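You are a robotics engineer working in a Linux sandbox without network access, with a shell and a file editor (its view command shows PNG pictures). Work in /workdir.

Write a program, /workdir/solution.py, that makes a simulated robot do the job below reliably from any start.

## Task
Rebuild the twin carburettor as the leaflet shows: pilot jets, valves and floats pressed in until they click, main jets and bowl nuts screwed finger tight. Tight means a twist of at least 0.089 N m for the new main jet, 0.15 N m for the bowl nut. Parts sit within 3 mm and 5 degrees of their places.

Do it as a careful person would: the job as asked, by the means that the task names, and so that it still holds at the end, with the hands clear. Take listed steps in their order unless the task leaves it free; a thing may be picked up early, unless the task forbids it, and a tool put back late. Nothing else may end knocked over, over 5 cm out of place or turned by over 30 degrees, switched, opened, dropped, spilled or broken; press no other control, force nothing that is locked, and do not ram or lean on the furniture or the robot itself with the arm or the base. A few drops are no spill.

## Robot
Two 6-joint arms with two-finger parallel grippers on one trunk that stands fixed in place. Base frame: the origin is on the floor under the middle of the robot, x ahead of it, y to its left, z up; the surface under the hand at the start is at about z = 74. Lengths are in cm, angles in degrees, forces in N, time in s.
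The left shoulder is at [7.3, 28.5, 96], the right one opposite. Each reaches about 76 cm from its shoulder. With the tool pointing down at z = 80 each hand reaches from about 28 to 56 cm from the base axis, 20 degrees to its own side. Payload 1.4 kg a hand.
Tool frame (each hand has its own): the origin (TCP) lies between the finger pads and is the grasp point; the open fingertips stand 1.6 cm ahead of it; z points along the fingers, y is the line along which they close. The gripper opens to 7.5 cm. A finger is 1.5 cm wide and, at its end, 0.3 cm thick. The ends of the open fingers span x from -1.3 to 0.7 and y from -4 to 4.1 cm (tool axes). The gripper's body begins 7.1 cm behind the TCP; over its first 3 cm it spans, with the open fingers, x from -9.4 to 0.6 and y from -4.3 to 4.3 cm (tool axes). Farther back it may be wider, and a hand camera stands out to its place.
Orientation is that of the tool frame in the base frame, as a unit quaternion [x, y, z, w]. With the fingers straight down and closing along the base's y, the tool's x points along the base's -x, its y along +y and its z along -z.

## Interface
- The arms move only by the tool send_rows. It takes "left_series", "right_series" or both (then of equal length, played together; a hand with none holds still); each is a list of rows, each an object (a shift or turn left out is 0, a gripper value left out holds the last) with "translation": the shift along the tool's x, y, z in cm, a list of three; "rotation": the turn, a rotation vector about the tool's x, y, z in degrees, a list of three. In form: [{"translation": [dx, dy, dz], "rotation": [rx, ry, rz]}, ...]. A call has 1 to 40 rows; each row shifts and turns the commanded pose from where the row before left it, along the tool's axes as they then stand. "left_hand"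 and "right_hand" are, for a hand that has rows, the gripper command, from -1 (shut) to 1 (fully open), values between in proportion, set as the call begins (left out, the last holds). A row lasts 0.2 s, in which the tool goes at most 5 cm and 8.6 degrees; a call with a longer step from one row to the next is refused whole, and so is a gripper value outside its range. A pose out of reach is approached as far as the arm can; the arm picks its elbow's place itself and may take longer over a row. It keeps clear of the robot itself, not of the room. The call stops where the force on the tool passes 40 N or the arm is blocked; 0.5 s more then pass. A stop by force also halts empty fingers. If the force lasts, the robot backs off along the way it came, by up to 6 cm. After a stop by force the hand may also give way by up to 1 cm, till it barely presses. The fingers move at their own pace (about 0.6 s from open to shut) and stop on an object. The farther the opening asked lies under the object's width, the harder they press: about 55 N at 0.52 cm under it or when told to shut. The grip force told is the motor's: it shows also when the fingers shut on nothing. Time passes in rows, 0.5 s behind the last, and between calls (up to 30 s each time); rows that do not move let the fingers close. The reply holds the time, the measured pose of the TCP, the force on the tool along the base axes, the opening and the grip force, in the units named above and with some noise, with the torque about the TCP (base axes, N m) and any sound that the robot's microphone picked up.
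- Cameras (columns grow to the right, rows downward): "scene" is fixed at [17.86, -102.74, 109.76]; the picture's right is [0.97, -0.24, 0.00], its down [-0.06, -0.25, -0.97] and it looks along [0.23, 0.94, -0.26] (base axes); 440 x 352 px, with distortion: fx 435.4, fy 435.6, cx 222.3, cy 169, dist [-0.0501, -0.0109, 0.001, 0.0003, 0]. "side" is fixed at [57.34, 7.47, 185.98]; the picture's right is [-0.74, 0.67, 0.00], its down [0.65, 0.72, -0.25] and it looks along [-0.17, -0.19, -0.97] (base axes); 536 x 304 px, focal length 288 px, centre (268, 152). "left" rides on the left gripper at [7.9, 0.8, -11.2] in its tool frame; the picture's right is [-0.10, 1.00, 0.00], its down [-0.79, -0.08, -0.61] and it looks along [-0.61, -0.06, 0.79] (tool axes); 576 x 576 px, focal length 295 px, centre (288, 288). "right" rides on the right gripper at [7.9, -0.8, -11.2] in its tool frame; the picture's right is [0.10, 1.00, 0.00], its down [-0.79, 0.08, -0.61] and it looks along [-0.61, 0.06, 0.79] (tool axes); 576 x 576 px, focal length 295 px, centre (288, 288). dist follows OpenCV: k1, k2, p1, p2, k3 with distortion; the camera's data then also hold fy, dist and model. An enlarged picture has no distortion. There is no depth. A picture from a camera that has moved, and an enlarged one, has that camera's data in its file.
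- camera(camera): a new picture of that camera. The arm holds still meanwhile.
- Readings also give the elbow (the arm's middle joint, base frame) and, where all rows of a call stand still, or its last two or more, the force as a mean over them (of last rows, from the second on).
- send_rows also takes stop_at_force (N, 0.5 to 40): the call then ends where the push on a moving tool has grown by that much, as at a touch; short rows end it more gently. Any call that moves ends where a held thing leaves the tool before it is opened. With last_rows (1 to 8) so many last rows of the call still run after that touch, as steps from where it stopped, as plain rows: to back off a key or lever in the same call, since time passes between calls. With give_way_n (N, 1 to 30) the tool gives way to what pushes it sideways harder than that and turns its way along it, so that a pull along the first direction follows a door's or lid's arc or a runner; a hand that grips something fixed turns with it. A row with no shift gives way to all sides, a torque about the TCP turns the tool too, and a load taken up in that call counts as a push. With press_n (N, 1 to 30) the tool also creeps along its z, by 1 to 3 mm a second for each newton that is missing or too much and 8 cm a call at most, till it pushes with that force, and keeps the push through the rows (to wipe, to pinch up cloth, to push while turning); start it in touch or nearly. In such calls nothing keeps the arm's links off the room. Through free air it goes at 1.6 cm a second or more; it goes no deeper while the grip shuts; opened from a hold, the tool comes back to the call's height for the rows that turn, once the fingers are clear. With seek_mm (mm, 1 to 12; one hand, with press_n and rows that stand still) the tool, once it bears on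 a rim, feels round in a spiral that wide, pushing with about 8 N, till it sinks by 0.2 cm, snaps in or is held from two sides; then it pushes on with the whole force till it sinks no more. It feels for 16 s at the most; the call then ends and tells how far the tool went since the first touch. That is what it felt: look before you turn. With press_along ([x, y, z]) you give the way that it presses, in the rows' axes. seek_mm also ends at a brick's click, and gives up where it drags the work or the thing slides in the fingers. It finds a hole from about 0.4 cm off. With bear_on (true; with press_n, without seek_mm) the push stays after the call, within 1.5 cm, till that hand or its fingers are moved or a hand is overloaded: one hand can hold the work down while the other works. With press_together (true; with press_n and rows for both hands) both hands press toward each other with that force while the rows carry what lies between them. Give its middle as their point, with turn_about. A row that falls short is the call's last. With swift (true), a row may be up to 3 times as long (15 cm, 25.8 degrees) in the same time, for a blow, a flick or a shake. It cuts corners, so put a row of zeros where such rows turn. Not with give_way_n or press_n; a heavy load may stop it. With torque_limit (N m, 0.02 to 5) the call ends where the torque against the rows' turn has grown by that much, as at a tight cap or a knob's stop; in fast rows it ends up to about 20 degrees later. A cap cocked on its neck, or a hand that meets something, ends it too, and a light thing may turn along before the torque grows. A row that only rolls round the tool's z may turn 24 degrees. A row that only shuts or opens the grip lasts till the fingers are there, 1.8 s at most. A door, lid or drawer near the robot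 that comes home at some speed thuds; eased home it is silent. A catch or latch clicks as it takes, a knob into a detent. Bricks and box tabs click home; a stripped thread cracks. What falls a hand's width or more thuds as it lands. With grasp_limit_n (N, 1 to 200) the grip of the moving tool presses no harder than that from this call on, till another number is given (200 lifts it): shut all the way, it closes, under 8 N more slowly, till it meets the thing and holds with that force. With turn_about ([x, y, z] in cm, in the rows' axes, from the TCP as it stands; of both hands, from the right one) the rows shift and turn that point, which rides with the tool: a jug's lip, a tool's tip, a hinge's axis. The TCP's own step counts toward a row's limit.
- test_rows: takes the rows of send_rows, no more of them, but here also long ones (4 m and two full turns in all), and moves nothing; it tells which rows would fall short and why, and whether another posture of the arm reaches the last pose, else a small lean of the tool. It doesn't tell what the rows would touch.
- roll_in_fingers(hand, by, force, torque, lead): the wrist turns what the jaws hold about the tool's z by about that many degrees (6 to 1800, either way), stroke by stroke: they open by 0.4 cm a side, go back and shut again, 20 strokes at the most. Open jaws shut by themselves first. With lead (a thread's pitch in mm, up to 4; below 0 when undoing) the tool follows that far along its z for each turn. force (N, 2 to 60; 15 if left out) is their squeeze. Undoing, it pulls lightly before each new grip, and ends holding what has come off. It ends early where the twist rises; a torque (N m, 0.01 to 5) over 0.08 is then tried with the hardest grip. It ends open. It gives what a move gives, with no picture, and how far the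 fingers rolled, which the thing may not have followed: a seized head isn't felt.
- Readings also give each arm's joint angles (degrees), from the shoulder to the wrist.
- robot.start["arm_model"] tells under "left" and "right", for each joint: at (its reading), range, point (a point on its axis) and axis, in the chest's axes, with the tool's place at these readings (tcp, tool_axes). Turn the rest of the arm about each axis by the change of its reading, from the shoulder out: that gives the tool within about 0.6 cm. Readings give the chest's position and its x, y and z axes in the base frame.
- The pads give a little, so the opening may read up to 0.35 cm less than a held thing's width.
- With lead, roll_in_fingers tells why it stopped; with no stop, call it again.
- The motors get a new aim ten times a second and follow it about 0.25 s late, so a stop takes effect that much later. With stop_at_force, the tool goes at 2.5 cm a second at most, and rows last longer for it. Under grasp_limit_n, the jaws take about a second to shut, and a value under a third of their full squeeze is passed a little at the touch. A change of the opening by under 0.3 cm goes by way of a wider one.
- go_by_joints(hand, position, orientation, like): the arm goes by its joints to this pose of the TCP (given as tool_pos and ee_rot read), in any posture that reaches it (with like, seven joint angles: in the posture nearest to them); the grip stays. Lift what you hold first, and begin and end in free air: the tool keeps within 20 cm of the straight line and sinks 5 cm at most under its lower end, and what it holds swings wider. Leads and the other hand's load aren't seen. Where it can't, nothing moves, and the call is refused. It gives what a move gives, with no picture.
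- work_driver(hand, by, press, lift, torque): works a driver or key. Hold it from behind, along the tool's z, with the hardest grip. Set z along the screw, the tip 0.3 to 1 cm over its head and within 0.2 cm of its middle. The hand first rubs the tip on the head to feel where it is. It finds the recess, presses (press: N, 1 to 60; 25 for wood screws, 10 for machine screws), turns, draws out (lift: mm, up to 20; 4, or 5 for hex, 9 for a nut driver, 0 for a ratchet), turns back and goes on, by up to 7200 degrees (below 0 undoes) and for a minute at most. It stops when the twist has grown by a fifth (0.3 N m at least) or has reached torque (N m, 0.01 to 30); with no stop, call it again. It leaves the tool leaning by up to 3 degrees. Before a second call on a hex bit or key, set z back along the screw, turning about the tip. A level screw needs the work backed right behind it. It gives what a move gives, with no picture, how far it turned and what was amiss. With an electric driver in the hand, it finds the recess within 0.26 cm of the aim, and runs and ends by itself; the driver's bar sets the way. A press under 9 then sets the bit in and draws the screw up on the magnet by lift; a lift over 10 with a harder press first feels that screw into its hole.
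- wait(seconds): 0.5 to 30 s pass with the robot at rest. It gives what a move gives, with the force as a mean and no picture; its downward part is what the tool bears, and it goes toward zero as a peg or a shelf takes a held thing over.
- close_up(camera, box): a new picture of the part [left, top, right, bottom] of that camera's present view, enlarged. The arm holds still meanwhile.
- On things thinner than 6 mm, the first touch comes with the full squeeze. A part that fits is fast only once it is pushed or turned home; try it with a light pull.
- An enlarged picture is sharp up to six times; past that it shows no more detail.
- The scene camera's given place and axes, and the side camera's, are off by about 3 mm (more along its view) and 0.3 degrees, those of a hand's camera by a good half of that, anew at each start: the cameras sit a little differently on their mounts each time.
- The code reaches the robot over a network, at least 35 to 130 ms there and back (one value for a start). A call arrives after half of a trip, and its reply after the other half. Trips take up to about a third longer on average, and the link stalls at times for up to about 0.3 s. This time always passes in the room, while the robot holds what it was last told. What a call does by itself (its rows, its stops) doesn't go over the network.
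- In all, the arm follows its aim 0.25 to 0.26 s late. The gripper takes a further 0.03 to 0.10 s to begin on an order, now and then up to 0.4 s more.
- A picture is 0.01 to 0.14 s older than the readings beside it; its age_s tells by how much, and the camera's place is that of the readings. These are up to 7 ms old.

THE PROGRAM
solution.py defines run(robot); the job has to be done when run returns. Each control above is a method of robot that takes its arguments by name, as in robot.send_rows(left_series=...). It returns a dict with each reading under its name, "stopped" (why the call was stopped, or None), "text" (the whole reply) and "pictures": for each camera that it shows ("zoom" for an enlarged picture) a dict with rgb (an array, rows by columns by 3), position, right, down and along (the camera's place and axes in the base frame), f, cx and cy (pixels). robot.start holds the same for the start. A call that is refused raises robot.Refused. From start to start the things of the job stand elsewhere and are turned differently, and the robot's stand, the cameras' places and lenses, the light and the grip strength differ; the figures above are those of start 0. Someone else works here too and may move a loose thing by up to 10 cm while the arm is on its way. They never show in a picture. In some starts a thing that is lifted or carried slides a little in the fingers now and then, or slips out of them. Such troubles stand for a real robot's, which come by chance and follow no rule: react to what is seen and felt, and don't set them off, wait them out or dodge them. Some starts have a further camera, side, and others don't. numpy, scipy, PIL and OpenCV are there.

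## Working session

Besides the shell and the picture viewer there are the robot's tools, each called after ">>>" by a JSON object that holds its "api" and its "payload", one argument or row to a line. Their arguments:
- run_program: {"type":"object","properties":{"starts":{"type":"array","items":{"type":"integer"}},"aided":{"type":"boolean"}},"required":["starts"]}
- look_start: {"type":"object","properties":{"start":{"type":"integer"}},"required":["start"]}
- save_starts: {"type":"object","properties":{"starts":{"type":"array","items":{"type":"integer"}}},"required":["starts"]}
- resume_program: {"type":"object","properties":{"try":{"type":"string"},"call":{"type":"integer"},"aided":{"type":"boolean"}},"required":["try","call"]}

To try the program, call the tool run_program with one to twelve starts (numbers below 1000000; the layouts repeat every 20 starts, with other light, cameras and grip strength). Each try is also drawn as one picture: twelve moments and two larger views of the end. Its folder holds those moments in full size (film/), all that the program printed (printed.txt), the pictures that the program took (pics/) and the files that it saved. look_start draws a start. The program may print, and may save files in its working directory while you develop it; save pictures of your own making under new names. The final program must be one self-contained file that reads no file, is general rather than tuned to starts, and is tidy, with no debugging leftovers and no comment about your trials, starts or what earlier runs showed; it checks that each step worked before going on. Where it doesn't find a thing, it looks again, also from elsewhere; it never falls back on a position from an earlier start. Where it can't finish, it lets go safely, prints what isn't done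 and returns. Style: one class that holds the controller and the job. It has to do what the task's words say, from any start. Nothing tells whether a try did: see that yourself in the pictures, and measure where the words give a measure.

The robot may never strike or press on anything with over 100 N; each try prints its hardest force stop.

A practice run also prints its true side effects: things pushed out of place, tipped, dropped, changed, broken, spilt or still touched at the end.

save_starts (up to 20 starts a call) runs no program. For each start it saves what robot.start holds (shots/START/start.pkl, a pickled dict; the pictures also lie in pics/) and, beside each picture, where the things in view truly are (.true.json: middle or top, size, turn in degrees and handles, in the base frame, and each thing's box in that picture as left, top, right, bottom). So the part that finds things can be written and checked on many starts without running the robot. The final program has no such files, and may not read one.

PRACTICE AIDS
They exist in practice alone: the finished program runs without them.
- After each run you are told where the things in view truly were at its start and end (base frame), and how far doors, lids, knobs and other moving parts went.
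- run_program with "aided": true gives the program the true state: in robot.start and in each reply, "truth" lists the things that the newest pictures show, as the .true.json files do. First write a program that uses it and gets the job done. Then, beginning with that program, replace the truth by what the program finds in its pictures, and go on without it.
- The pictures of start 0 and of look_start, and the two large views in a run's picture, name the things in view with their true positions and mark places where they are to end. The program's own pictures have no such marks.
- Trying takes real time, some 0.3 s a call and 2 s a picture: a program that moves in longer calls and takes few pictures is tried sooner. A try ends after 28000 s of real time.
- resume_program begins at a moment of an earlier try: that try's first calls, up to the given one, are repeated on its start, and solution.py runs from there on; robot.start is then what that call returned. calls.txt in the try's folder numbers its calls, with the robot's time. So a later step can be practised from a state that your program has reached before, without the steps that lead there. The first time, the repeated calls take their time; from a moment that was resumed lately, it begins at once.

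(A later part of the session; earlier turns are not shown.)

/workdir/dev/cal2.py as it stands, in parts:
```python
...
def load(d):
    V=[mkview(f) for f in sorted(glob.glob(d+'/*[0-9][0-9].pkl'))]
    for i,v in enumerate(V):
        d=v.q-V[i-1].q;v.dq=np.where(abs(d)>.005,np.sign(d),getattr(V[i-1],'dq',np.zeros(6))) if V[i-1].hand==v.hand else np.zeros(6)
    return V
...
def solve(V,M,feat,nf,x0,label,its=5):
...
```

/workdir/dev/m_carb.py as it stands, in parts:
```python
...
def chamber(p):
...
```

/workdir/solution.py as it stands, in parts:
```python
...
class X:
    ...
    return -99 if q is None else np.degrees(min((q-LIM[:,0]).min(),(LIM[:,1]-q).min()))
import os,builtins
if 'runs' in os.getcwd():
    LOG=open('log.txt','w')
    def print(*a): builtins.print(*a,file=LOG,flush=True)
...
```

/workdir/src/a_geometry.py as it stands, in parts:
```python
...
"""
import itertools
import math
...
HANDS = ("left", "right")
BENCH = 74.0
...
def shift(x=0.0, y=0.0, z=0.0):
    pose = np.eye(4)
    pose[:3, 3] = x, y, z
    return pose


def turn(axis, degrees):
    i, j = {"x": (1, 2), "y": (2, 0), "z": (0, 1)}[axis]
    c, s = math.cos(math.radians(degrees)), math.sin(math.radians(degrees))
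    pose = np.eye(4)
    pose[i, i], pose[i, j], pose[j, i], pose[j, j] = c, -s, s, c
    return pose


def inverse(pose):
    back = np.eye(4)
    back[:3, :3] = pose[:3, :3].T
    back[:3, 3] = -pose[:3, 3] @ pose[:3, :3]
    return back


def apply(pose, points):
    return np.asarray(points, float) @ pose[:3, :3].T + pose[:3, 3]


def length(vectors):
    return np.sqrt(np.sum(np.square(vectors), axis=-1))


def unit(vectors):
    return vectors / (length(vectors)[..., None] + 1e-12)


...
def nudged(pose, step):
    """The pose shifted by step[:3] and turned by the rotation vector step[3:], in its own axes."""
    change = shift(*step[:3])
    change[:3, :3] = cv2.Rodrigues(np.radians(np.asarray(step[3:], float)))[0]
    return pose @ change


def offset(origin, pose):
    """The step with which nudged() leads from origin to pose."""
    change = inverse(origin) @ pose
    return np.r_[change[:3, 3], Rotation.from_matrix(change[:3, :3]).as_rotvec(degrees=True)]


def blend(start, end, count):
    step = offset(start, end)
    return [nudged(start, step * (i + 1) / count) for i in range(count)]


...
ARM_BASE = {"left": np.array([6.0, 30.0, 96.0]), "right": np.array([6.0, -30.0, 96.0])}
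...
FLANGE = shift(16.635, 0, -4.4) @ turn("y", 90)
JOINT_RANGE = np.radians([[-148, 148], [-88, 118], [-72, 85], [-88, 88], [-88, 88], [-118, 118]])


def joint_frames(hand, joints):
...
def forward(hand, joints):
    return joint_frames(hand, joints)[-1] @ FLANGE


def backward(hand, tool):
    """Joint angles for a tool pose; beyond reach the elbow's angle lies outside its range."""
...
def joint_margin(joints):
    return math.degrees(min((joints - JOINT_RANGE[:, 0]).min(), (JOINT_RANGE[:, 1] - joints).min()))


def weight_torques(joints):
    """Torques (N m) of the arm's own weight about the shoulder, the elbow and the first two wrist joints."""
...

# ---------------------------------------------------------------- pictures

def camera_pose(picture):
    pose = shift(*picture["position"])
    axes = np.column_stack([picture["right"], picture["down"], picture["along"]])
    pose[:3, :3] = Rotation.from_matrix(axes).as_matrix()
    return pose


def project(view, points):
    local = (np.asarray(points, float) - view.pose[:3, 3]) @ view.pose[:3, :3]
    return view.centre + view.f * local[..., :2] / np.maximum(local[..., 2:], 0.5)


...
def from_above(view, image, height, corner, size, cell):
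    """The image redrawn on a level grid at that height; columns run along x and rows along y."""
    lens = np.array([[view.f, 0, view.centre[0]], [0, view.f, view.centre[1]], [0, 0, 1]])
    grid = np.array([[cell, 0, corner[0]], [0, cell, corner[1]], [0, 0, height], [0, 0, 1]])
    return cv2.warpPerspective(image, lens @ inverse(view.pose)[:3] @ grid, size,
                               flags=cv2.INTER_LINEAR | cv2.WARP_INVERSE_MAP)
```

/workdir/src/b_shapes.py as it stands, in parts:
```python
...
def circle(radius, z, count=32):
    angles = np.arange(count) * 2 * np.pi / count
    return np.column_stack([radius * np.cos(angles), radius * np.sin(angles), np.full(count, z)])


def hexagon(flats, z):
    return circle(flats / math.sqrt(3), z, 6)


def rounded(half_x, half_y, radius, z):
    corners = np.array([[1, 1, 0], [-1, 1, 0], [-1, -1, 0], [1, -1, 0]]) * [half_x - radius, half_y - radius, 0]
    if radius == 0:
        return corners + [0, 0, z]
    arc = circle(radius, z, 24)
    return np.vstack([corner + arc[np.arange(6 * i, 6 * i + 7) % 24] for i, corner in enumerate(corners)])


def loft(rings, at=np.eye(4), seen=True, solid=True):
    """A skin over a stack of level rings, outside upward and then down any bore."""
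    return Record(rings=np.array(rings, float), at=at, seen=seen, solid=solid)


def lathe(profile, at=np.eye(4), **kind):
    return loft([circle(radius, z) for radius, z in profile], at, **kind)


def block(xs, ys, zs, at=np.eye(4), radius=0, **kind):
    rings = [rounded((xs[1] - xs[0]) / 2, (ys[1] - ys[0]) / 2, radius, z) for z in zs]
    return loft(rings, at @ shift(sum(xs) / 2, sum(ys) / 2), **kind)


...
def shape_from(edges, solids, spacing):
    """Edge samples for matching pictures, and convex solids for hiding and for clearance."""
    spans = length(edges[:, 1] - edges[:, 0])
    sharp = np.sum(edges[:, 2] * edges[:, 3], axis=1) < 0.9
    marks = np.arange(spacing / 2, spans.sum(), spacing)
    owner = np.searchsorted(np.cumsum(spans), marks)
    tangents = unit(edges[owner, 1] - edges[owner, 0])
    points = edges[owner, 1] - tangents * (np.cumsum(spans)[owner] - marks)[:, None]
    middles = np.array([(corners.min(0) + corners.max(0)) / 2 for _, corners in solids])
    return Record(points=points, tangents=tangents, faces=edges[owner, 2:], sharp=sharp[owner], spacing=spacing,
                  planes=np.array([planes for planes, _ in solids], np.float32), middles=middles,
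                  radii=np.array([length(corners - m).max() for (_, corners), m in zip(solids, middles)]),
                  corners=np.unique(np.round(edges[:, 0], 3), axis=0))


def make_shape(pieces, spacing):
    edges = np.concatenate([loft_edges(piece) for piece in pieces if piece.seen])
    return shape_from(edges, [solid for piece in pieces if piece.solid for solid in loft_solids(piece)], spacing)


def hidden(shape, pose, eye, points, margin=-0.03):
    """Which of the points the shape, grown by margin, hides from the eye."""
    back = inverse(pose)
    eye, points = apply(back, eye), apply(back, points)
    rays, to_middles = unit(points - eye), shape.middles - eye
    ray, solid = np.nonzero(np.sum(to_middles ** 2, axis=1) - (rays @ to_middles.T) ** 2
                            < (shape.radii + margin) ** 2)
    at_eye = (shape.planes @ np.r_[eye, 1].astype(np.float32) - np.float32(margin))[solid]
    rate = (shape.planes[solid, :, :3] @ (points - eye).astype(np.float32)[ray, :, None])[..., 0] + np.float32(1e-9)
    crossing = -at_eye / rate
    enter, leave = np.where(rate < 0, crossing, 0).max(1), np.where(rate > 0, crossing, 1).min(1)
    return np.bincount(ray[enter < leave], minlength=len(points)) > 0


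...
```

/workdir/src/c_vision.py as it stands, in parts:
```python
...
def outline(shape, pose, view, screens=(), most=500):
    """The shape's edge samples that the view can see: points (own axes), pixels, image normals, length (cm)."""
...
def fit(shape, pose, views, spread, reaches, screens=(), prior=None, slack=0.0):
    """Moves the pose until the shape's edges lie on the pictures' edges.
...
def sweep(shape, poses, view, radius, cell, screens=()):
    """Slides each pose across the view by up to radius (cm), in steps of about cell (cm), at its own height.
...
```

```bash
cd /workdir
cat > src/d_things.py <<'EOF'
from c_vision import *


# ---------------------------------------------------------------- the things of the job

RIM = 10.8
CHAMBERS = (shift(-5.5, 0, RIM), shift(5.5, 0, RIM))
SIDES = (-1, 1)


def frame_pieces(low, high, at=np.eye(4)):
    """The rounded frame that a chamber's wall and a gasket have in common."""
    pieces = [loft([rounded(3.3, 4.2, 0.91, low), rounded(3.3, 4.2, 0.91, high), rounded(2.6, 3.5, 0.53, high),
                    rounded(2.6, 3.5, 0.53, low)], at, solid=False)]
    for half in (at, at @ turn("z", 180)):
        pieces += [block((2.6, 3.3), (-3.5, 3.5), (low, high), half, seen=False),
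                   block((-2.6, 2.6), (3.5, 4.2), (low, high), half, seen=False)]
    return pieces


def ear_pieces(height):
    return [lathe([(0.65, 0), (0.65, height), (0.31, height), (0.31, 0)], shift(0, 4.65 * side)) for side in SIDES]


def chamber_pieces(at):
    pieces = frame_pieces(-0.8, 0, at) + [
        lathe([(0.635, -0.8), (0.635, 1.55), (0.585, 1.6), (0.505, 1.6), (0.395, 1.5)], at),
        lathe([(0.525, -0.8), (0.525, 0.6), (0.375, 0.6), (0.255, 0.5)], at @ shift(0, -1.8)),
        lathe([(0.685, -0.8), (0.685, 0), (0.525, 0), (0.415, -0.1)], at @ shift(0, 1.7)),
        block((-3.2, 3.2), (-4.1, 4.1), (-1.2, -0.8), at, 0.9, seen=False)]
    for side in SIDES:
        dowel, fork = at @ shift(0, 4.65 * side), at @ shift(0.95 * side, 3)
        pieces += [lathe([(0.65, -0.78), (0.65, -0.05), (0.6, 0), (0.25, 0), (0.25, 0.945), (0.1, 1.1)], dowel),
                   block((-0.2, 0.2), (-0.375, 0.375), (-0.8, 0.98), fork),
                   block((-0.2, 0.2), (-0.375, -0.335), (0.98, 1.5), fork),
                   block((-0.2, 0.2), (0.335, 0.375), (0.98, 1.5), fork)]
    return pieces


def body_pieces():
    pieces = [block((-11.2, 11.2), (-6.2, 6.2), (0, 1.2)), block((-9, 9), (-4.5, 3), (4.5, 8), seen=False)]
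    for side in SIDES:
        pieces += [lathe([(4.5, 1.2), (4.5, 2.5), (3, 4.2), (3.2, 9.6)], shift(5.5 * side), seen=False),
                   lathe([(2.5, -5.3), (3, 6)], shift(5.5 * side, 0, 6.5) @ turn("x", -90), seen=False)]
    return pieces


def float_pieces():
    rings = [rounded(0.66 - inset, 2.38 - inset, 0.51 - inset, z)
             for inset, z in ((0.175, 0), (0, 0.175), (0, 2.195), (0.175, 2.37))]
    return [loft(rings, shift(1.695 * side, -0.26)) for side in SIDES] + [
        block((-1.19, 1.19), (1.22, 2.07), (1.85, 2.07)), block((-0.6, 0.6), (2.07, 3.21), (1.87, 2.07)),
        lathe([(0.12, -1.18), (0.12, 1.18)], shift(0, 3, 1.98) @ turn("y", 90))]


def bowl_pieces():
    return ear_pieces(0.4) + [
        loft([rounded(3.3, 4.2, 0.91, 0), rounded(3.3, 4.2, 0.91, 0.4), rounded(2.8, 3.7, 0.65, 0.4),
              rounded(2.8, 3.7, 0.65, 2.85), rounded(2.6, 3.5, 0.5, 3.1)]),
        lathe([(1.31, 3.1), (1.31, 3.5), (1.02, 3.5), (0.93, 3.41)]),
        block((-0.08, 0.08), (1.3, 3.05), (3.1, 3.3)), block((-0.08, 0.08), (-3.05, -1.3), (3.1, 3.3))]


def tray_pieces():
    return [block((-10, 10), (-12, 12), (0, 0.8)), block((-9, 9), (-11.2, -8.4), (0.8, 3.4)),
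            lathe([(0.55, 0.8), (0.55, 2.1), (0.45, 2.2)], shift(5, -3.8)),
            *(block((0.8, 9.2), (y - 0.4, y + 0.4), (0.8, 1.8)) for y in (3.1, 8.5)),
            *(lathe([(radius, 3.39), (radius, 3.4)], shift(x, -9.8))
              for x, radius in ((-6.6, 0.41), (2.2, 0.27), (6.6, 0.42)))]


def finger_pieces(opening):
    levels = ((-6.2, -9.4, 0.7, 0.3, 2.4), (-5.1, -9.4, 0.7, 0.25, 2.4), (-3.5, -5.5, 0.7, 0.18, 1.45),
              (-2, -3.85, 0.7, 0.2, 0.94), (-0.42, -2.22, 0.7, 0.02, 0.51), (1.4, -0.45, 0.7, -0.01, 0.19),
              (1.6, -0.1, 0.55, 0.03, 0.19))
    return [loft([rounded((front - back) / 2, (outer - inner) / 2, 0, z)
                  + [(front + back) / 2, side * (opening + inner + outer) / 2, 0]
                  for z, back, front, inner, outer in levels]) for side in SIDES]


@functools.lru_cache(maxsize=12)
def hand_shape(opening):
    reach = max(4.4, opening / 2 + 2.5)
    return make_shape(finger_pieces(opening) + [
        block((-9.4, 0.7), (-reach, reach), (-8.3, -6.2)), lathe([(3, -20), (3, -8.3)], shift(-4.4)),
        block((-1.5, 8.5), (-1, 1), (-13, -12)), block((8.3, 10.5), (-2, 2), (-13.8, -11.4))], 1.0)


def fingertips(opening):
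    shape = make_shape(finger_pieces(opening), 0.04)
    tip = shape.points[:, 2] > -0.3
    shape.points, shape.tangents, shape.faces = shape.points[tip], shape.tangents[tip], shape.faces[tip]
    shape.sharp = np.zeros(tip.sum(), bool)
    return shape


def make_kind(name, pieces, spacing, **traits):
    shape = make_shape(pieces, spacing)
    low, high = shape.corners.min(0), shape.corners.max(0)
    return Record(name=name, shape=shape, middle=(low + high) / 2, height=high[2], size=length(high - low),
                  cloud=thinned(np.vstack([shape.corners, shape.points]), 3 * spacing), **traits)


# A part's origin is at its foot. seat: its place in a chamber. period: the turn after which it looks the same.
# holds: where the pads may take it, with the turn of the hand and the width there. entry: how far over its seat it
# first meets the chamber. lying: the height of its foot and its lean when it lies on its side.
TUBE = make_kind("emulsion tube", [lathe([
    (0.26, 0), (0.375, 0.12), (0.375, 2.35), (0.55, 2.35), (0.55, 2.49), (0.52, 2.52), (0.55, 2.55), (0.55, 3.17),
    (0.52, 3.2), (0.37, 3.2), (0.27, 3.11)])], 0.04,
    seat=shift(0, 0, -0.75), period=0, holds=[((0, 0, 2.75), 0, 1.1)], entry=2.35, lying=(0.37, 85.6))
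PILOT = make_kind("pilot jet", [lathe([
    (0.14, 0), (0.236, 0.1), (0.236, 1.29), (0.38, 1.29), (0.42, 1.33), (0.42, 2.16), (0.38, 2.2), (0.075, 2.2),
    (0.075, 2.19)]), lathe([(0.26, 0.89), (0.26, 1.05)])], 0.04,
    seat=shift(0, -1.8, -0.69), period=0, holds=[((0, 0, 1.75), 0, 0.84)], entry=1.29, lying=(0.42, 90))
VALVE = make_kind("float valve", [lathe([
    (0.27, 0), (0.4, 0.13), (0.4, 0.78), (0.46, 0.78), (0.5, 0.82), (0.5, 1.54), (0.46, 1.58), (0.16, 1.58),
    (0.16, 1.68), (0.1, 1.74)]), lathe([(0.415, 0.36), (0.415, 0.56)])], 0.04,
    seat=shift(0, 1.7, -0.78), period=0, holds=[((0, 0, 1.25), 0, 1.0)], entry=0.78, lying=(0.5, 90))
MAIN = make_kind("main jet", [
    lathe([(0.17, 0), (0.25, 0.08), (0.25, 0.6)]), lathe([(0.08, 1.49), (0.08, 1.5)]),
    loft([hexagon(0.78, 0.6), hexagon(0.9, 0.66), hexagon(0.9, 1.44), hexagon(0.78, 1.5)])], 0.04,
    seat=shift(0, 0, 1.85), period=60, holds=[((0, 0, 1.07), 0, 0.9)], entry=0.6, lying=(0.45, 90))
FLOAT = make_kind("float", float_pieces(), 0.1,
                  seat=shift(0, 0, -0.75), period=360, holds=[((0, 0.5, 1.5), 90 * side, 4.7) for side in SIDES],
                  entry=0.5, lying=None)
GASKET = make_kind("gasket", frame_pieces(0, 0.2) + ear_pieces(0.2), 0.1,
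                   seat=shift(), period=180, holds=[((2.95, 0, 0.1), 90 * side, 0.7) for side in SIDES],
                   entry=1.1, lying=None)
BOWL = make_kind("bowl", bowl_pieces(), 0.12,
                 seat=shift(0, 0, 0.2), period=180, holds=[((0, 0, 1.8), 90, 5.6)], entry=0.9, lying=None)
NUT = make_kind("bowl nut", [
    lathe([(0.85, 0), (0.9, 0.05), (0.9, 2.77), (1.25, 2.77), (1.25, 2.89), (1.21, 2.93)]),
    lathe([(0.74, 0), (0.74, 0.01)]), loft([hexagon(1.7, 2.93), hexagon(1.7, 3.86), hexagon(1.58, 3.93)])], 0.06,
    seat=shift(0, 0, 0.93), period=60, holds=[((0, 0, 3.42), 0, 1.7)], entry=2.77, lying=(0.89, 82.7))
LEAFLET_ORDER = (TUBE, PILOT, VALVE, MAIN, FLOAT, GASKET, BOWL, NUT)

CHAMBER_PIECES = [piece for at in CHAMBERS for piece in chamber_pieces(at)]
CHAMBER_PAIR = make_shape(CHAMBER_PIECES, 0.08)
CARB = make_kind("carburettor", CHAMBER_PIECES + body_pieces(), 0.1)
TRAY = make_kind("parts board", tray_pieces(), 0.3)
EOF
python - <<'EOF'
s=open('src/a_geometry.py').read()
s=s.replace('import itertools','import functools\nimport itertools')
s=s.replace('''# ---------------------------------------------------------------- pictures
''','''def joint_errors(trim, joints, swing):
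    """True minus read joint angles: each joint's own offset, and its play taken up by weight or by the last swing."""
    return np.radians(trim[:6] + JOINT_PLAY * np.r_[swing, np.tanh(weight_torques(joints)[1:] / 0.15)])


def stand_error(hand, trim):
    return nudged(shift(*ARM_BASE[hand]), trim[6:12]) @ shift(*-ARM_BASE[hand])


def true_tool(hand, trim, joints, swing):
    return stand_error(hand, trim) @ forward(hand, joints + joint_errors(trim, joints, swing))


def read_joints(hand, trim, tool, swing=0.0):
    """The joint readings at which the tool truly has this pose."""
    joints = backward(hand, inverse(stand_error(hand, trim)) @ tool)
    return joints - joint_errors(trim, joints, swing)


def pointing(yaw, pitch):
    """Fingers down with the camera behind them, then raised forward by pitch and turned by yaw."""
    return turn("z", yaw) @ turn("y", 180 - pitch)


# ---------------------------------------------------------------- pictures
''')
s=s.replace('''[-118, 118]])
''','''[-118, 118]])
JOINT_PLAY = np.array([-0.105, 0.02, 0, 0.15, 0.15, 0])
''')
open('src/a_geometry.py','w').write(s)
s=open('src/b_shapes.py').read()
s=s.replace('''def hidden(''','''def thinned(points, cell):
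    return points[np.unique(np.round(points / cell), axis=0, return_index=True)[1]]


def hidden(''')
open('src/b_shapes.py','w').write(s)
EOF
cat > src/e_calibration.py <<'EOF'
from d_things import *


# ---------------------------------------------------------------- calibration

TRIM_SPREAD = np.array([1.5, 1, 1, 3, 3, 4, 0.3, 0.3, 0.3, 0.3, 0.3, 0.01, 0.15, 0.15, 0.15])


def true_camera(view, trim, mount):
    """trim: the errors of the six joints, of the arm's stand (six) and of the camera's aim (three)."""
    return true_tool(view.hand, trim, view.joints, view.swing) @ nudged(mount, np.r_[0, 0, 0, trim[12:]])


def covered(view, shape, pose, margin=0.0):
    """A mask of the pixels that the shape's solids cover, grown by about margin (cm)."""
    mask = np.zeros(view.rgb.shape[:2], np.uint8)
    for corners in shape.hulls:
        depth = apply(inverse(view.pose) @ pose, corners)[:, 2]
        if depth.min() > 1:
            hull = cv2.convexHull(np.round(project(view, apply(pose, corners))).astype(np.int32))
            cv2.fillConvexPoly(mask, hull, 1)
            cv2.polylines(mask, [hull], True, 1, 1 + int(2 * margin * view.f / depth.mean()))
    return mask > 0


def bench_features(view):
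    """Spots of the bench's pattern: their rays in the camera's axes, their rough places and their descriptions."""
    cell, count = 0.14, 600
    corner = view.pose[:2, 3] - cell * count / 2
    free = from_above(view, np.uint8(~covered(view, *view.screens[0][:2], 0.5)), BENCH, corner, (count, count), cell)
    free[:, :max(0, int((18 - corner[0]) / cell))] = 0
    left, top, width, height = cv2.boundingRect(free)
    if min(width, height) < 40:
        return None
    corner, free = corner + cell * np.array([left, top]), free[top:top + height, left:left + width]
    grey = cv2.GaussianBlur(cv2.cvtColor(view.rgb, cv2.COLOR_RGB2GRAY), (0, 0), 1.0)
    grey = from_above(view, grey, BENCH, corner, (width, height), cell)
    spots, marks = cv2.SIFT_create(500, contrastThreshold=0.008).detectAndCompute(grey, cv2.erode(free, np.ones((9, 9))))
    if len(spots) < 10:
        return None
    places = np.array([[*(corner + cell * (np.array(spot.pt) - 0.25)), BENCH] for spot in spots])
    return Record(rays=unit(apply(inverse(view.pose), places)), places=places, marks=unit(marks).astype(np.float32))


def bench_matches(views):
    """Rows of two views' numbers and their two rays to the same spot of the bench."""
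    features, rows = [(i, found) for i, found in enumerate(map(bench_features, views)) if found], []
    for (i, a), (j, b) in itertools.combinations(features, 2):
        likeness = a.marks @ b.marks.T
        partner, (second, first) = likeness.argmax(1), np.partition(likeness, -2, axis=1)[:, -2:].T
        good = np.nonzero((1 - first < 0.6 * (1 - second)) & (length(a.places - b.places[partner]) < 12))[0]
        if len(good) >= 8:
            agree = cv2.estimateAffine2D(a.places[good, :2], b.places[partner[good], :2], ransacReprojThreshold=0.4)[1]
            good = good[agree.ravel() > 0]
        if len(good) >= 8:
            rows += [[i, j, *a.rays[k], *b.rays[partner[k]]] for k in good[::1 + len(good) // 40]]
    return np.array(rows).reshape(-1, 8)


def bench_gaps(cameras, matches):
    """How far apart (cm at 30 cm range) each match's two rays meet the bench."""
    places, ranges = [], 0
    for number, rays in ((matches[:, 0], matches[:, 2:5]), (matches[:, 1], matches[:, 5:8])):
        poses = cameras[number.astype(int)]
        rays = (poses[:, :3, :3] @ rays[..., None])[..., 0]
        reach = (BENCH - poses[:, 2, 3:]) / rays[:, 2:]
        places.append(poses[:, :2, 3] + rays[:, :2] * reach)
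        ranges += reach
    return (places[0] - places[1]) * 60 / ranges


def solve_trims(views, matches, mounts):
    """The arms' errors that make the views agree about the bench, and the median gap that is left."""
    def gaps(values):
        trims = dict(zip(HANDS, values.reshape(2, -1)))
        return bench_gaps(np.array([true_camera(view, trims[view.hand], mounts[view.hand]) for view in views]), matches)

    stiffness = 1 / np.tile(TRIM_SPREAD, 2) ** 2
    values = np.zeros(len(stiffness))
    for _ in range(3):
        now, step = gaps(values), np.zeros(len(values))
        rates = np.array([(gaps(values + 0.01 * axis) - now).ravel() / 0.01 for axis in np.eye(len(values))])
        for _ in range(6):
            left = length(now + (step @ rates).reshape(-1, 2))
            typical = np.median(left)
            weighted = rates * np.repeat(1 / (typical ** 2 + left ** 2 / 2), 2) * min(1.0, 300 / len(left))
            step = -np.linalg.solve(weighted @ rates.T + np.diag(stiffness), weighted @ now.ravel() + stiffness * values)
        values = values + step
    return dict(zip(HANDS, values.reshape(2, -1))), typical
EOF
sed -i 's/                  corners=np.unique(np.round(edges\[:, 0\], 3), axis=0))/                  hulls=[corners for _, corners in solids], corners=np.unique(np.round(edges[:, 0], 3), axis=0))/' src/b_shapes.py
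cat > src/h_control.py <<'EOF'
from e_calibration import *


class Setback(Exception):
    """A step did not work out."""


class Rebuilder:
    """Drives the two arms and does the job."""

    def __init__(self, robot):
        self.robot, self.reading = robot, robot.start
        self.arms = {hand: Record(hand=hand, trim=np.zeros(len(TRIM_SPREAD)), swing=0.0, joints=None, held=None)
                     for hand in HANDS}
        self.sounds = ""
        self.note(robot.start)
        for arm in self.arms.values():
            arm.mount = arm.given_mount = inverse(arm.read) @ camera_pose(robot.start["pictures"][arm.hand])

    # ------------------------------------------------------------ moving

    def note(self, reading):
        self.reading = reading
        for hand, arm in self.arms.items():
            arm.read = shift(*reading[hand + "_tool_pos"])
            arm.read[:3, :3] = Rotation.from_quat(reading[hand + "_ee_rot"]).as_matrix()
            joints = backward(hand, arm.read)
            if arm.joints is not None:
                arm.swing = float(np.clip(arm.swing + math.degrees(joints[0] - arm.joints[0]) / 0.105, -1, 1))
            arm.joints, arm.opening = joints, reading[hand + "_opening"]
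            arm.tool = true_tool(hand, arm.trim, joints, arm.swing)
            arm.force = np.array(reading.get(hand + "_mean force", reading[hand + "_contact_force"]))

    def send(self, arm, poses, opening=None, pace=4.0, rest=0, **options):
        """Leads the tool through these true poses, by at most pace (cm) a row, and then rests for some rows."""
        steps, last = [], arm.read
        for pose in poses:
            aim = forward(arm.hand, read_joints(arm.hand, arm.trim, pose, arm.swing))
            whole = offset(last, aim)
            for between in blend(last, aim, max(1, math.ceil(max(length(whole[:3]) / pace, length(whole[3:]) / 8.4)))):
                steps.append(offset(last, between))
                last = between
        rows = [{"translation": step[:3].tolist(), "rotation": step[3:].tolist()}
                for step in steps + [np.zeros(6)] * rest]
        if opening is not None:
            options[arm.hand + "_hand"] = min(1.0, opening / 3.75 - 1)
        for first in range(0, len(rows), 40):
            self.note(self.robot.send_rows(**{arm.hand + "_series": rows[first:first + 40]}, **options))
            if self.reading["stopped"]:
                return False
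        return True

    def swing_to(self, arm, pose, **options):
        start, end = backward(arm.hand, arm.tool), backward(arm.hand, pose)
        count = 1 + int(np.degrees(abs(end - start).max()) / 5)
        return self.send(arm, [forward(arm.hand, joints) for joints in np.linspace(start, end, count + 1)[1:]], **options)

    # ------------------------------------------------------------ seeing

    def picture(self, arm, box):
        taken = self.robot.close_up(camera=arm.hand, box=box)["pictures"]["zoom"]
        view = Record(hand=arm.hand, rgb=np.asarray(taken["rgb"], np.uint8), f=taken["f"], cache={}, swing=arm.swing,
                      centre=np.array([taken["cx"], taken["cy"]]) - 0.5, opening=arm.opening,
                      joints=backward(arm.hand, camera_pose(taken) @ inverse(arm.given_mount)))
        return self.placed(view)

    def placed(self, view):
        """Gives the view the camera's true pose, as far as it is known, and the hand as a screen before it."""
        arm = self.arms[view.hand]
        view.tool = true_tool(arm.hand, arm.trim, view.joints, view.swing)
        view.pose = true_camera(view, arm.trim, arm.mount)
        view.screens = [(hand_shape(round(view.opening, 1)), view.tool, 0.05)]
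        return view

    def look(self, arm, point, width):
        """An enlarged picture about width (cm) across around the point, or None where that is out of sight."""
        lens = self.robot.start["pictures"][arm.hand]
        local, size = apply(inverse(arm.tool @ arm.mount), point), len(lens["rgb"])
        middle = size / 2 + lens["f"] * local[:2] / max(local[2], 1.0)
        if middle.min() < 0 or middle.max() > size:
            return None
        side = int(np.clip(width * lens["f"] * length(local) / local[2] ** 2, size / 6, size))
        left, top = (int(value) for value in np.clip(middle - side / 2, 0, size - side))
        return self.picture(arm, [left, top, left + side, top + side])

    def find_mounts(self, views):
        """Shifts each camera on its hand until the open fingertips are seen where they are."""
        for arm in self.arms.values():
            shifts, tips = [], fingertips(arm.opening)
            own = [self.placed(view) for view in views if view.hand == arm.hand]
            for pair in zip(own[0:10:2], own[1:10:2]):
                pair = [Record(**{**vars(view), "pose": inverse(view.tool) @ view.pose, "screens": [], "cache": {}})
                        for view in pair]
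                shifts.append(fit(tips, np.eye(4), pair, [0.2] * 3 + [0] * 3, (0.5, 0.4, 0.3, 0.2, 0.1, 0.05)).pose[:3, 3])
            arm.mount = shift(*-np.median(shifts, axis=0)) @ arm.mount

    def survey(self):
        """Pictures of the whole bench from both hands; they also tell the arms' true joint offsets."""
        views = []
        for arm in self.arms.values():
            self.swing_to(arm, self.outlook(arm, *PARKED), opening=7.5)
        for arm in self.arms.values():
            for outlook in OUTLOOKS:
                self.swing_to(arm, self.outlook(arm, *outlook), rest=3)
                views += [self.picture(arm, [left, 0, left + 300, 300]) for left in (0, 276)]
            self.swing_to(arm, self.outlook(arm, *PARKED))
        self.find_mounts(views)
        matches = bench_matches(views)
        if len(matches) < 60:
            raise Setback("the bench shows too little pattern to calibrate the arms")
        trims, self.gap = solve_trims(views, matches, {hand: arm.mount for hand, arm in self.arms.items()})
        for hand, arm in self.arms.items():
            arm.trim = trims[hand]
        self.find_mounts(views)
        self.note(self.reading)
        return [self.placed(view) for view in views]

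    @staticmethod
    def outlook(arm, x, y, z, yaw, pitch):
        side = 1 if arm.hand == "left" else -1
        return shift(x, side * y, z) @ pointing(side * yaw, pitch)


PARKED = (22, 45, 100, 43, 5)
OUTLOOKS = ((26, 42, 100, 0, 0), (38, 44, 103, 10, 22), (41, 38, 100, -75, 20), (40, 26, 101, 75, 25),
            (40, 17, 104, -10, 27), (42, 5, 102, -75, 25), (27, 12, 100, 0, 0), (33, 14, 97, -110, 0))
EOF
cat > dev/build.py <<'EOF'
import sys,glob,re
parts=[re.sub(r'^from [a-z]_\w+ import \*\n','',open(f).read(),flags=re.M) for f in sorted(glob.glob('src/*.py'))]
s=''
for p in parts:
    p=p.strip('\n')+'\n';s+=('' if not s else '\n' if p.startswith('    ') else '\n\n')+p
if len(sys.argv)>1:
    s="import os\nfor k in('OMP','OPENBLAS'): os.environ[k+'_NUM_THREADS']='1'\n"+s+'\n\n'+open('dev/debug.py').read()+''.join('\n\n'+open(f).read() for f in sys.argv[1:] if f!='-')
open('solution.py','w').write(s);compile(s,'solution.py','exec');print(len(s.splitlines()),'lines')
EOF
cat > dev/debug.py <<'EOF'
import pickle,time,sys,resource
cv2.setNumThreads(1)
np.set_printoptions(precision=2,suppress=True,linewidth=200)
def log(*a):
    if 'runs' in os.getcwd():
        with open('log.txt','a') as f: print(*a,file=f)
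    else: print(*a)
def pack(v): return {**{k:x for k,x in vars(v).items() if k not in('rgb','cache','screens')},'jpg':cv2.imencode('.jpg',v.rgb[...,::-1],[cv2.IMWRITE_JPEG_QUALITY,96,cv2.IMWRITE_JPEG_SAMPLING_FACTOR,cv2.IMWRITE_JPEG_SAMPLING_FACTOR_444])[1]}
class Spy:
    def __init__(s,r): s.r=r;s.start=r.start;s.Refused=r.Refused;s.n=0;s.truth={};s.now=[];s.take(r.start)
    def take(s,o):
        if o.get('truth'): s.now=o['truth']
        for t in o.get('truth') or []: s.truth[t['name'],tuple(np.round(t['centre']))]=t
    def __getattr__(s,name):
        def f(**k):
            o=getattr(s.r,name)(**k);s.n+=1;s.take(o)
            extra=[l for l in o['text'].split('\n') if not l.startswith(('left','right','chest','clock','taken'))]
            if (extra and name not in('close_up','camera')) or o.get('stopped'): log('   #',s.n,name,o.get('stopped'),extra)
            return o
        return f
EOF
cat > dev/x_survey.py <<'EOF'
def run(robot):
    r=Spy(robot);b=Rebuilder(r);t=time.time()
    V=b.survey()
    log('gap',b.gap,time.time()-t,time.process_time(),resource.getrusage(0).ru_maxrss//1000)
    for a in b.arms.values(): log(a.trim,a.mount[:3,3]-a.given_mount[:3,3])
    pickle.dump(dict(views=[pack(v) for v in V],arms={h:vars(a) for h,a in b.arms.items()},truth=list(r.truth.values())),open('survey.p','wb'))
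EOF
python dev/build.py dev/x_survey.py; cd src; python - <<'EOF'
import time;t=time.time()
from h_control import *
print(time.time()-t)
np.set_printoptions(precision=0,suppress=True)
for o in (PARKED,)+OUTLOOKS:
    T=Rebuilder.outlook(Record(hand='left'),*o);q=backward('left',T);print(np.degrees(q),round(joint_margin(q)),apply(T,[7.9,0,-11.2]))
print([(k.name,len(k.cloud),len(k.shape.points)) for k in LEAFLET_ORDER+(CARB,TRAY)],len(hand_shape(1).points))
EOF
```

```text
819 lines
0.46497464179992676
[43. -6. 15. 76. -0.  0.] 12 [ 16.  39. 110.]
[26.  0. 10. 80. -0. 26.] 8 [ 18.  42. 111.]
[25.  7. -5. 66. -5. 13.] 22 [ 27.  42. 110.]
[ 15.  20. -14.  85. -20.  90.] 3 [ 38.  49. 108.]
[-12.  15. -10.  83.  25. -86.] 5 [ 37.  15. 108.]
[-22.   6.  -4.  62.   5. -11.] 26 [ 28.  19. 110.]
[-32.  29. -31.  73. -17.  40.] 15 [ 39.  16. 109.]
[-35.   9.   1.  81.   0. -35.] 7 [ 19.  12. 111.]
[-38.  12.   4.  74.  -0.  72.] 14 [ 36.  21. 108.]
[('emulsion tube', 838, 3761), ('pilot jet', 421, 2765), ('float valve', 454, 2594), ('main jet', 235, 1080), ('float', 574, 3276), ('gasket', 468, 2090), ('bowl', 644, 3368), ('bowl nut', 816, 2985), ('carburettor', 2506, 13568), ('parts board', 390, 1417)] 837
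```

>>> {"api": "run_program", "payload": {
  "starts": [0,19],
  "aided": true
}}

```text
start 0: the program ran to its end; ended at 99 s after 52 calls; force stops 0; side effects: none; picture: runs/010_start0/film.png
truly, at the start (base frame, cm): twin carburettor middle [48.5, -12.5, 80.2], turned -84.0 degrees; emulsion tube middle [34.5, -1.5, 75.6], turned 40.0 degrees; bowl gasket middle [52.8, 9.0, 75.9], turned -90.0 degrees; carburettor bowl middle [52.8, 19.0, 76.5], turned -90.0 degrees; emulsion tube middle [42.3, -45.9, 76.4], turned -88.0 degrees; bowl gasket middle [51.5, -41.1, 75.9], turned -89.0 degrees; carburettor bowl middle [51.3, -31.1, 76.5], turned -89.0 degrees; new main jet middle [37.2, 16.2, 77.5], turned -90.0 degrees; new pilot jet middle [44.2, 25.9, 75.1], turned 86.0 degrees; float valve middle [33.0, 2.1, 74.9], turned -16.0 degrees; carburettor float middle [53.0, 32.1, 75.2], turned 165.0 degrees; bowl nut middle [31.1, 23.2, 75.9], turned -47.0 degrees; new main jet middle [35.7, -34.2, 77.5], turned -89.0 degrees; new pilot jet middle [32.8, -49.2, 75.1], turned 151.0 degrees; float valve middle [31.0, -31.7, 74.9], turned -65.0 degrees; carburettor float middle [33.9, -10.6, 75.2], turned -166.0 degrees
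truly, at the end (base frame, cm): twin carburettor middle [48.5, -12.5, 80.2], turned -84.0 degrees; emulsion tube middle [34.5, -1.5, 75.6], turned 40.0 degrees; bowl gasket middle [52.8, 9.0, 75.9], turned -90.0 degrees; carburettor bowl middle [52.8, 19.0, 76.5], turned -90.0 degrees; emulsion tube middle [42.3, -45.9, 76.4], turned -88.0 degrees; bowl gasket middle [51.5, -41.1, 75.9], turned -89.0 degrees; carburettor bowl middle [51.3, -31.1, 76.5], turned -89.0 degrees; new main jet middle [37.2, 16.2, 77.5], turned -90.0 degrees; new pilot jet middle [44.2, 25.9, 75.1], turned 86.0 degrees; float valve middle [33.0, 2.1, 74.9], turned -16.0 degrees; carburettor float middle [53.0, 32.1, 75.2], turned 165.0 degrees; bowl nut middle [31.1, 23.2, 75.9], turned -47.0 degrees; new main jet middle [35.7, -34.2, 77.5], turned -89.0 degrees; new pilot jet middle [32.8, -49.2, 75.1], turned 151.0 degrees; float valve middle [31.0, -31.7, 74.9], turned -65.0 degrees; carburettor float middle [33.9, -10.6, 75.2], turned -166.0 degrees

start 19: the program ran to its end; ended at 96 s after 52 calls; force stops 0; side effects: none; picture: runs/010_start19/film.png
truly, at the start (base frame, cm): twin carburettor middle [47.7, -5.4, 80.2], turned 52.0 degrees; emulsion tube middle [49.0, 34.4, 75.6], turned -159.0 degrees; bowl gasket middle [57.8, 14.0, 75.9], turned -90.0 degrees; carburettor bowl middle [61.5, 29.8, 76.4], turned 153.0 degrees; emulsion tube middle [41.7, -18.9, 74.5], turned -157.0 degrees; bowl gasket middle [57.8, -36.0, 75.9], turned -90.0 degrees; carburettor bowl middle [48.2, -25.0, 76.5], turned 179.0 degrees; new main jet middle [42.2, 21.2, 77.5], turned -90.0 degrees; new pilot jet middle [51.0, 29.7, 74.8], turned -18.0 degrees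; float valve middle [44.7, 30.0, 74.5], turned 62.0 degrees; carburettor float middle [48.1, 24.0, 76.0], turned -90.0 degrees; bowl nut middle [48.3, 18.1, 76.7], turned -139.0 degrees; new main jet middle [42.2, -28.8, 77.5], turned -90.0 degrees; new pilot jet middle [37.6, -35.2, 75.1], turned 154.0 degrees; float valve middle [54.0, -41.7, 74.9], turned 175.0 degrees; carburettor float middle [42.5, -48.2, 75.2], turned 88.0 degrees
truly, at the end (base frame, cm): twin carburettor middle [47.7, -5.4, 80.2], turned 52.0 degrees; emulsion tube middle [49.0, 34.4, 75.6], turned -159.0 degrees; bowl gasket middle [57.8, 14.0, 75.9], turned -90.0 degrees; carburettor bowl middle [61.5, 29.8, 76.4], turned 153.0 degrees; emulsion tube middle [41.7, -18.9, 74.5], turned -157.0 degrees; bowl gasket middle [57.8, -36.0, 75.9], turned -90.0 degrees; carburettor bowl middle [48.2, -25.0, 76.5], turned 179.0 degrees; new main jet middle [42.2, 21.2, 77.5], turned -90.0 degrees; new pilot jet middle [51.0, 29.7, 74.8], turned -18.0 degrees; float valve middle [44.7, 30.0, 74.5], turned 62.0 degrees; carburettor float middle [48.1, 24.0, 76.0], turned -90.0 degrees; bowl nut middle [48.3, 18.1, 76.7], turned -139.0 degrees; new main jet middle [42.2, -28.8, 77.5], turned -90.0 degrees; new pilot jet middle [37.6, -35.2, 75.1], turned 154.0 degrees; float valve middle [54.0, -41.7, 74.9], turned 175.0 degrees; carburettor float middle [42.5, -48.2, 75.2], turned 88.0 degrees
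```

```bash
cd /workdir && cat runs/010*/log.txt; cat > dev/off.py <<'EOF'
import os,sys,glob
for k in('OMP','OPENBLAS'): os.environ[k+'_NUM_THREADS']='1'
import re
_s=''
for _f in sorted(glob.glob('/workdir/src/*.py')): _s+=re.sub(r'^from [a-z]_\w+ import \*\n','',open(_f).read(),flags=re.M)+'\n'
_s+=open('/workdir/dev/debug.py').read();open('/tmp/all_%d.py'%os.getpid(),'w').write(_s);exec(compile(_s,'/tmp/all_%d.py'%os.getpid(),'exec'))
def unpack(d):
    v=Record(**d);v.rgb=np.ascontiguousarray(cv2.imdecode(v.jpg,1)[...,::-1]);v.cache={};v.screens=[(hand_shape(round(v.opening,1)),v.tool,.05)];return v
def survey(s):
    d=pickle.load(open(sorted(glob.glob(f'/workdir/runs/*_start{s}/survey.p'))[-1],'rb'));d['views']=[unpack(v) for v in d['views']];return Record(**d)
def draw(v,items,size=576,crop=False):
    P=[outline(s,p,v,[*v.screens,*[(a,b,-.03) for a,b in items if b is not p]],most=700).pixels for s,p in items];A=np.vstack(P+[np.zeros((0,2))])
    lo,w=np.zeros(2),v.rgb.shape[1]
    if crop and len(A)>3: w=max(np.ptp(A,axis=0))*1.25*crop;lo=(A.min(0)+A.max(0))/2-w/2
    k=size/w;im=cv2.warpAffine(v.rgb,np.array([[k,0,-k*lo[0]],[0,k,-k*lo[1]]]),(size,size),flags=cv2.INTER_CUBIC)
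    for pts,c in zip(P,[(255,0,0),(0,255,0),(0,128,255),(255,0,255),(0,255,255)]*9):
        for p in (pts-lo)*k: cv2.circle(im,(int(round(p[0]*8)),int(round(p[1]*8))),5,c,-1,cv2.LINE_AA,3)
    return np.ascontiguousarray(im[::-1,::-1])
def label(im,t): cv2.putText(im,str(t),(3,14),0,.45,(0,0,0),3);cv2.putText(im,str(t),(3,14),0,.45,(255,255,0),1);return im
def sheet(ims,cols,out='/workdir/pics/m.jpg'):
    ims=list(ims);ims+=[ims[0]*0]*(-len(ims)%cols)
    cv2.imwrite(out,np.vstack([np.hstack(ims[i:i+cols]) for i in range(0,len(ims),cols)])[...,::-1],[cv2.IMWRITE_JPEG_QUALITY,90])
EOF
cat > /tmp/a.py <<'EOF'
exec(open('/workdir/dev/off.py').read())
ims=[]
for s in (0,19):
    d=survey(s);W=np.zeros((900,420));I=np.zeros((900,420,3),np.uint8);N=W.copy()
    yy,xx=np.mgrid[:900,:420]*.15
    for v in d.views:
        a=(BENCH,(10,-70),(420,900),.15);m=from_above(v,np.uint8(~covered(v,*v.screens[0][:2],.3)),*a);w=m/(1+np.hypot(xx+10-v.pose[0,3],yy-70-v.pose[1,3]));k=w>W;I[k]=from_above(v,v.rgb,*a)[k];W=np.maximum(W,w);N+=w>1/36
    ims+=[I.transpose(1,0,2)[::-1,::-1],cv2.applyColorMap(np.uint8(np.clip(N*40,0,255)),2).transpose(1,0,2)[::-1,::-1,::-1]]
    t=[t for t in d.truth if 'twin' in t['name']][0];C=shift(*t['centre'][:2],74)@turn('z',t['yaw'])
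    for v in d.views:
        if outline(CHAMBER_PAIR,C,v,v.screens).length>120:
            f=fit(CHAMBER_PAIR,sweep(CHAMBER_PAIR,[C],v,1.5,.1,v.screens)[0][1],[v],[.5]*3+[1]*3,[.3,.2,.1,.05]);print(v.hand,offset(C@shift(0,0,RIM),f.pose@shift(0,0,RIM)),round(f.share,2))
sheet(ims,2)
EOF
rm -f pics/m.jpg; python /tmp/a.py
```

```text
gap 0.045088022387349685 117.55732488632202 3.845073946 162
[-0.18  0.49 -0.45 -1.12  1.42  5.45  0.04 -0.18  0.06 -0.28 -0.44 -0.    0.07  0.04 -0.04] [-0.1  -0.13 -0.02]
[ 1.28  0.72  0.2  -2.37 -3.32  0.45 -0.04  0.18  0.47 -0.06 -0.62  0.   -0.03  0.24 -0.01] [ 0.07 -0.21 -0.32]
gap 0.0641326111936451 113.33610844612122 3.713378578 162
[-0.1   1.2  -1.31  3.04  1.36  3.24  0.    0.05 -0.23  0.19 -0.87 -0.    0.16 -0.16  0.12] [-0.15  0.05  0.35]
[ 0.2   0.75 -0.6   1.56  0.41  2.47 -0.   -0.05 -0.27  0.07 -0.83  0.    0.16 -0.05  0.18] [-0.1   0.14  0.06]
left [-0.19  0.88  0.16 -0.02 -0.16 -0.24] 0.62
left [-0.29  0.87  0.21  0.21 -0.24 -0.19] 0.65
right [-0.06  1.01  0.13  0.04  0.12 -0.41] 0.69
right [-0.05  0.93  0.14  0.02  0.03 -0.16] 0.69
right [-0.07  0.85  0.23 -0.09  0.1  -0.17] 0.73
right [-0.14  0.93  0.25 -0.06 -0.23 -0.13] 0.7
left [0.1  0.71 0.28 0.12 0.27 0.1 ] 0.64
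left [-0.01  0.77  0.23 -0.01 -0.06  0.08] 0.61
right [-0.05  0.74  0.19  0.13  0.    0.12] 0.7
right [-0.17  0.75  0.21  0.02 -0.16  0.06] 0.72
right [-0.13  0.68  0.15 -0.01 -0.04  0.13] 0.7
```

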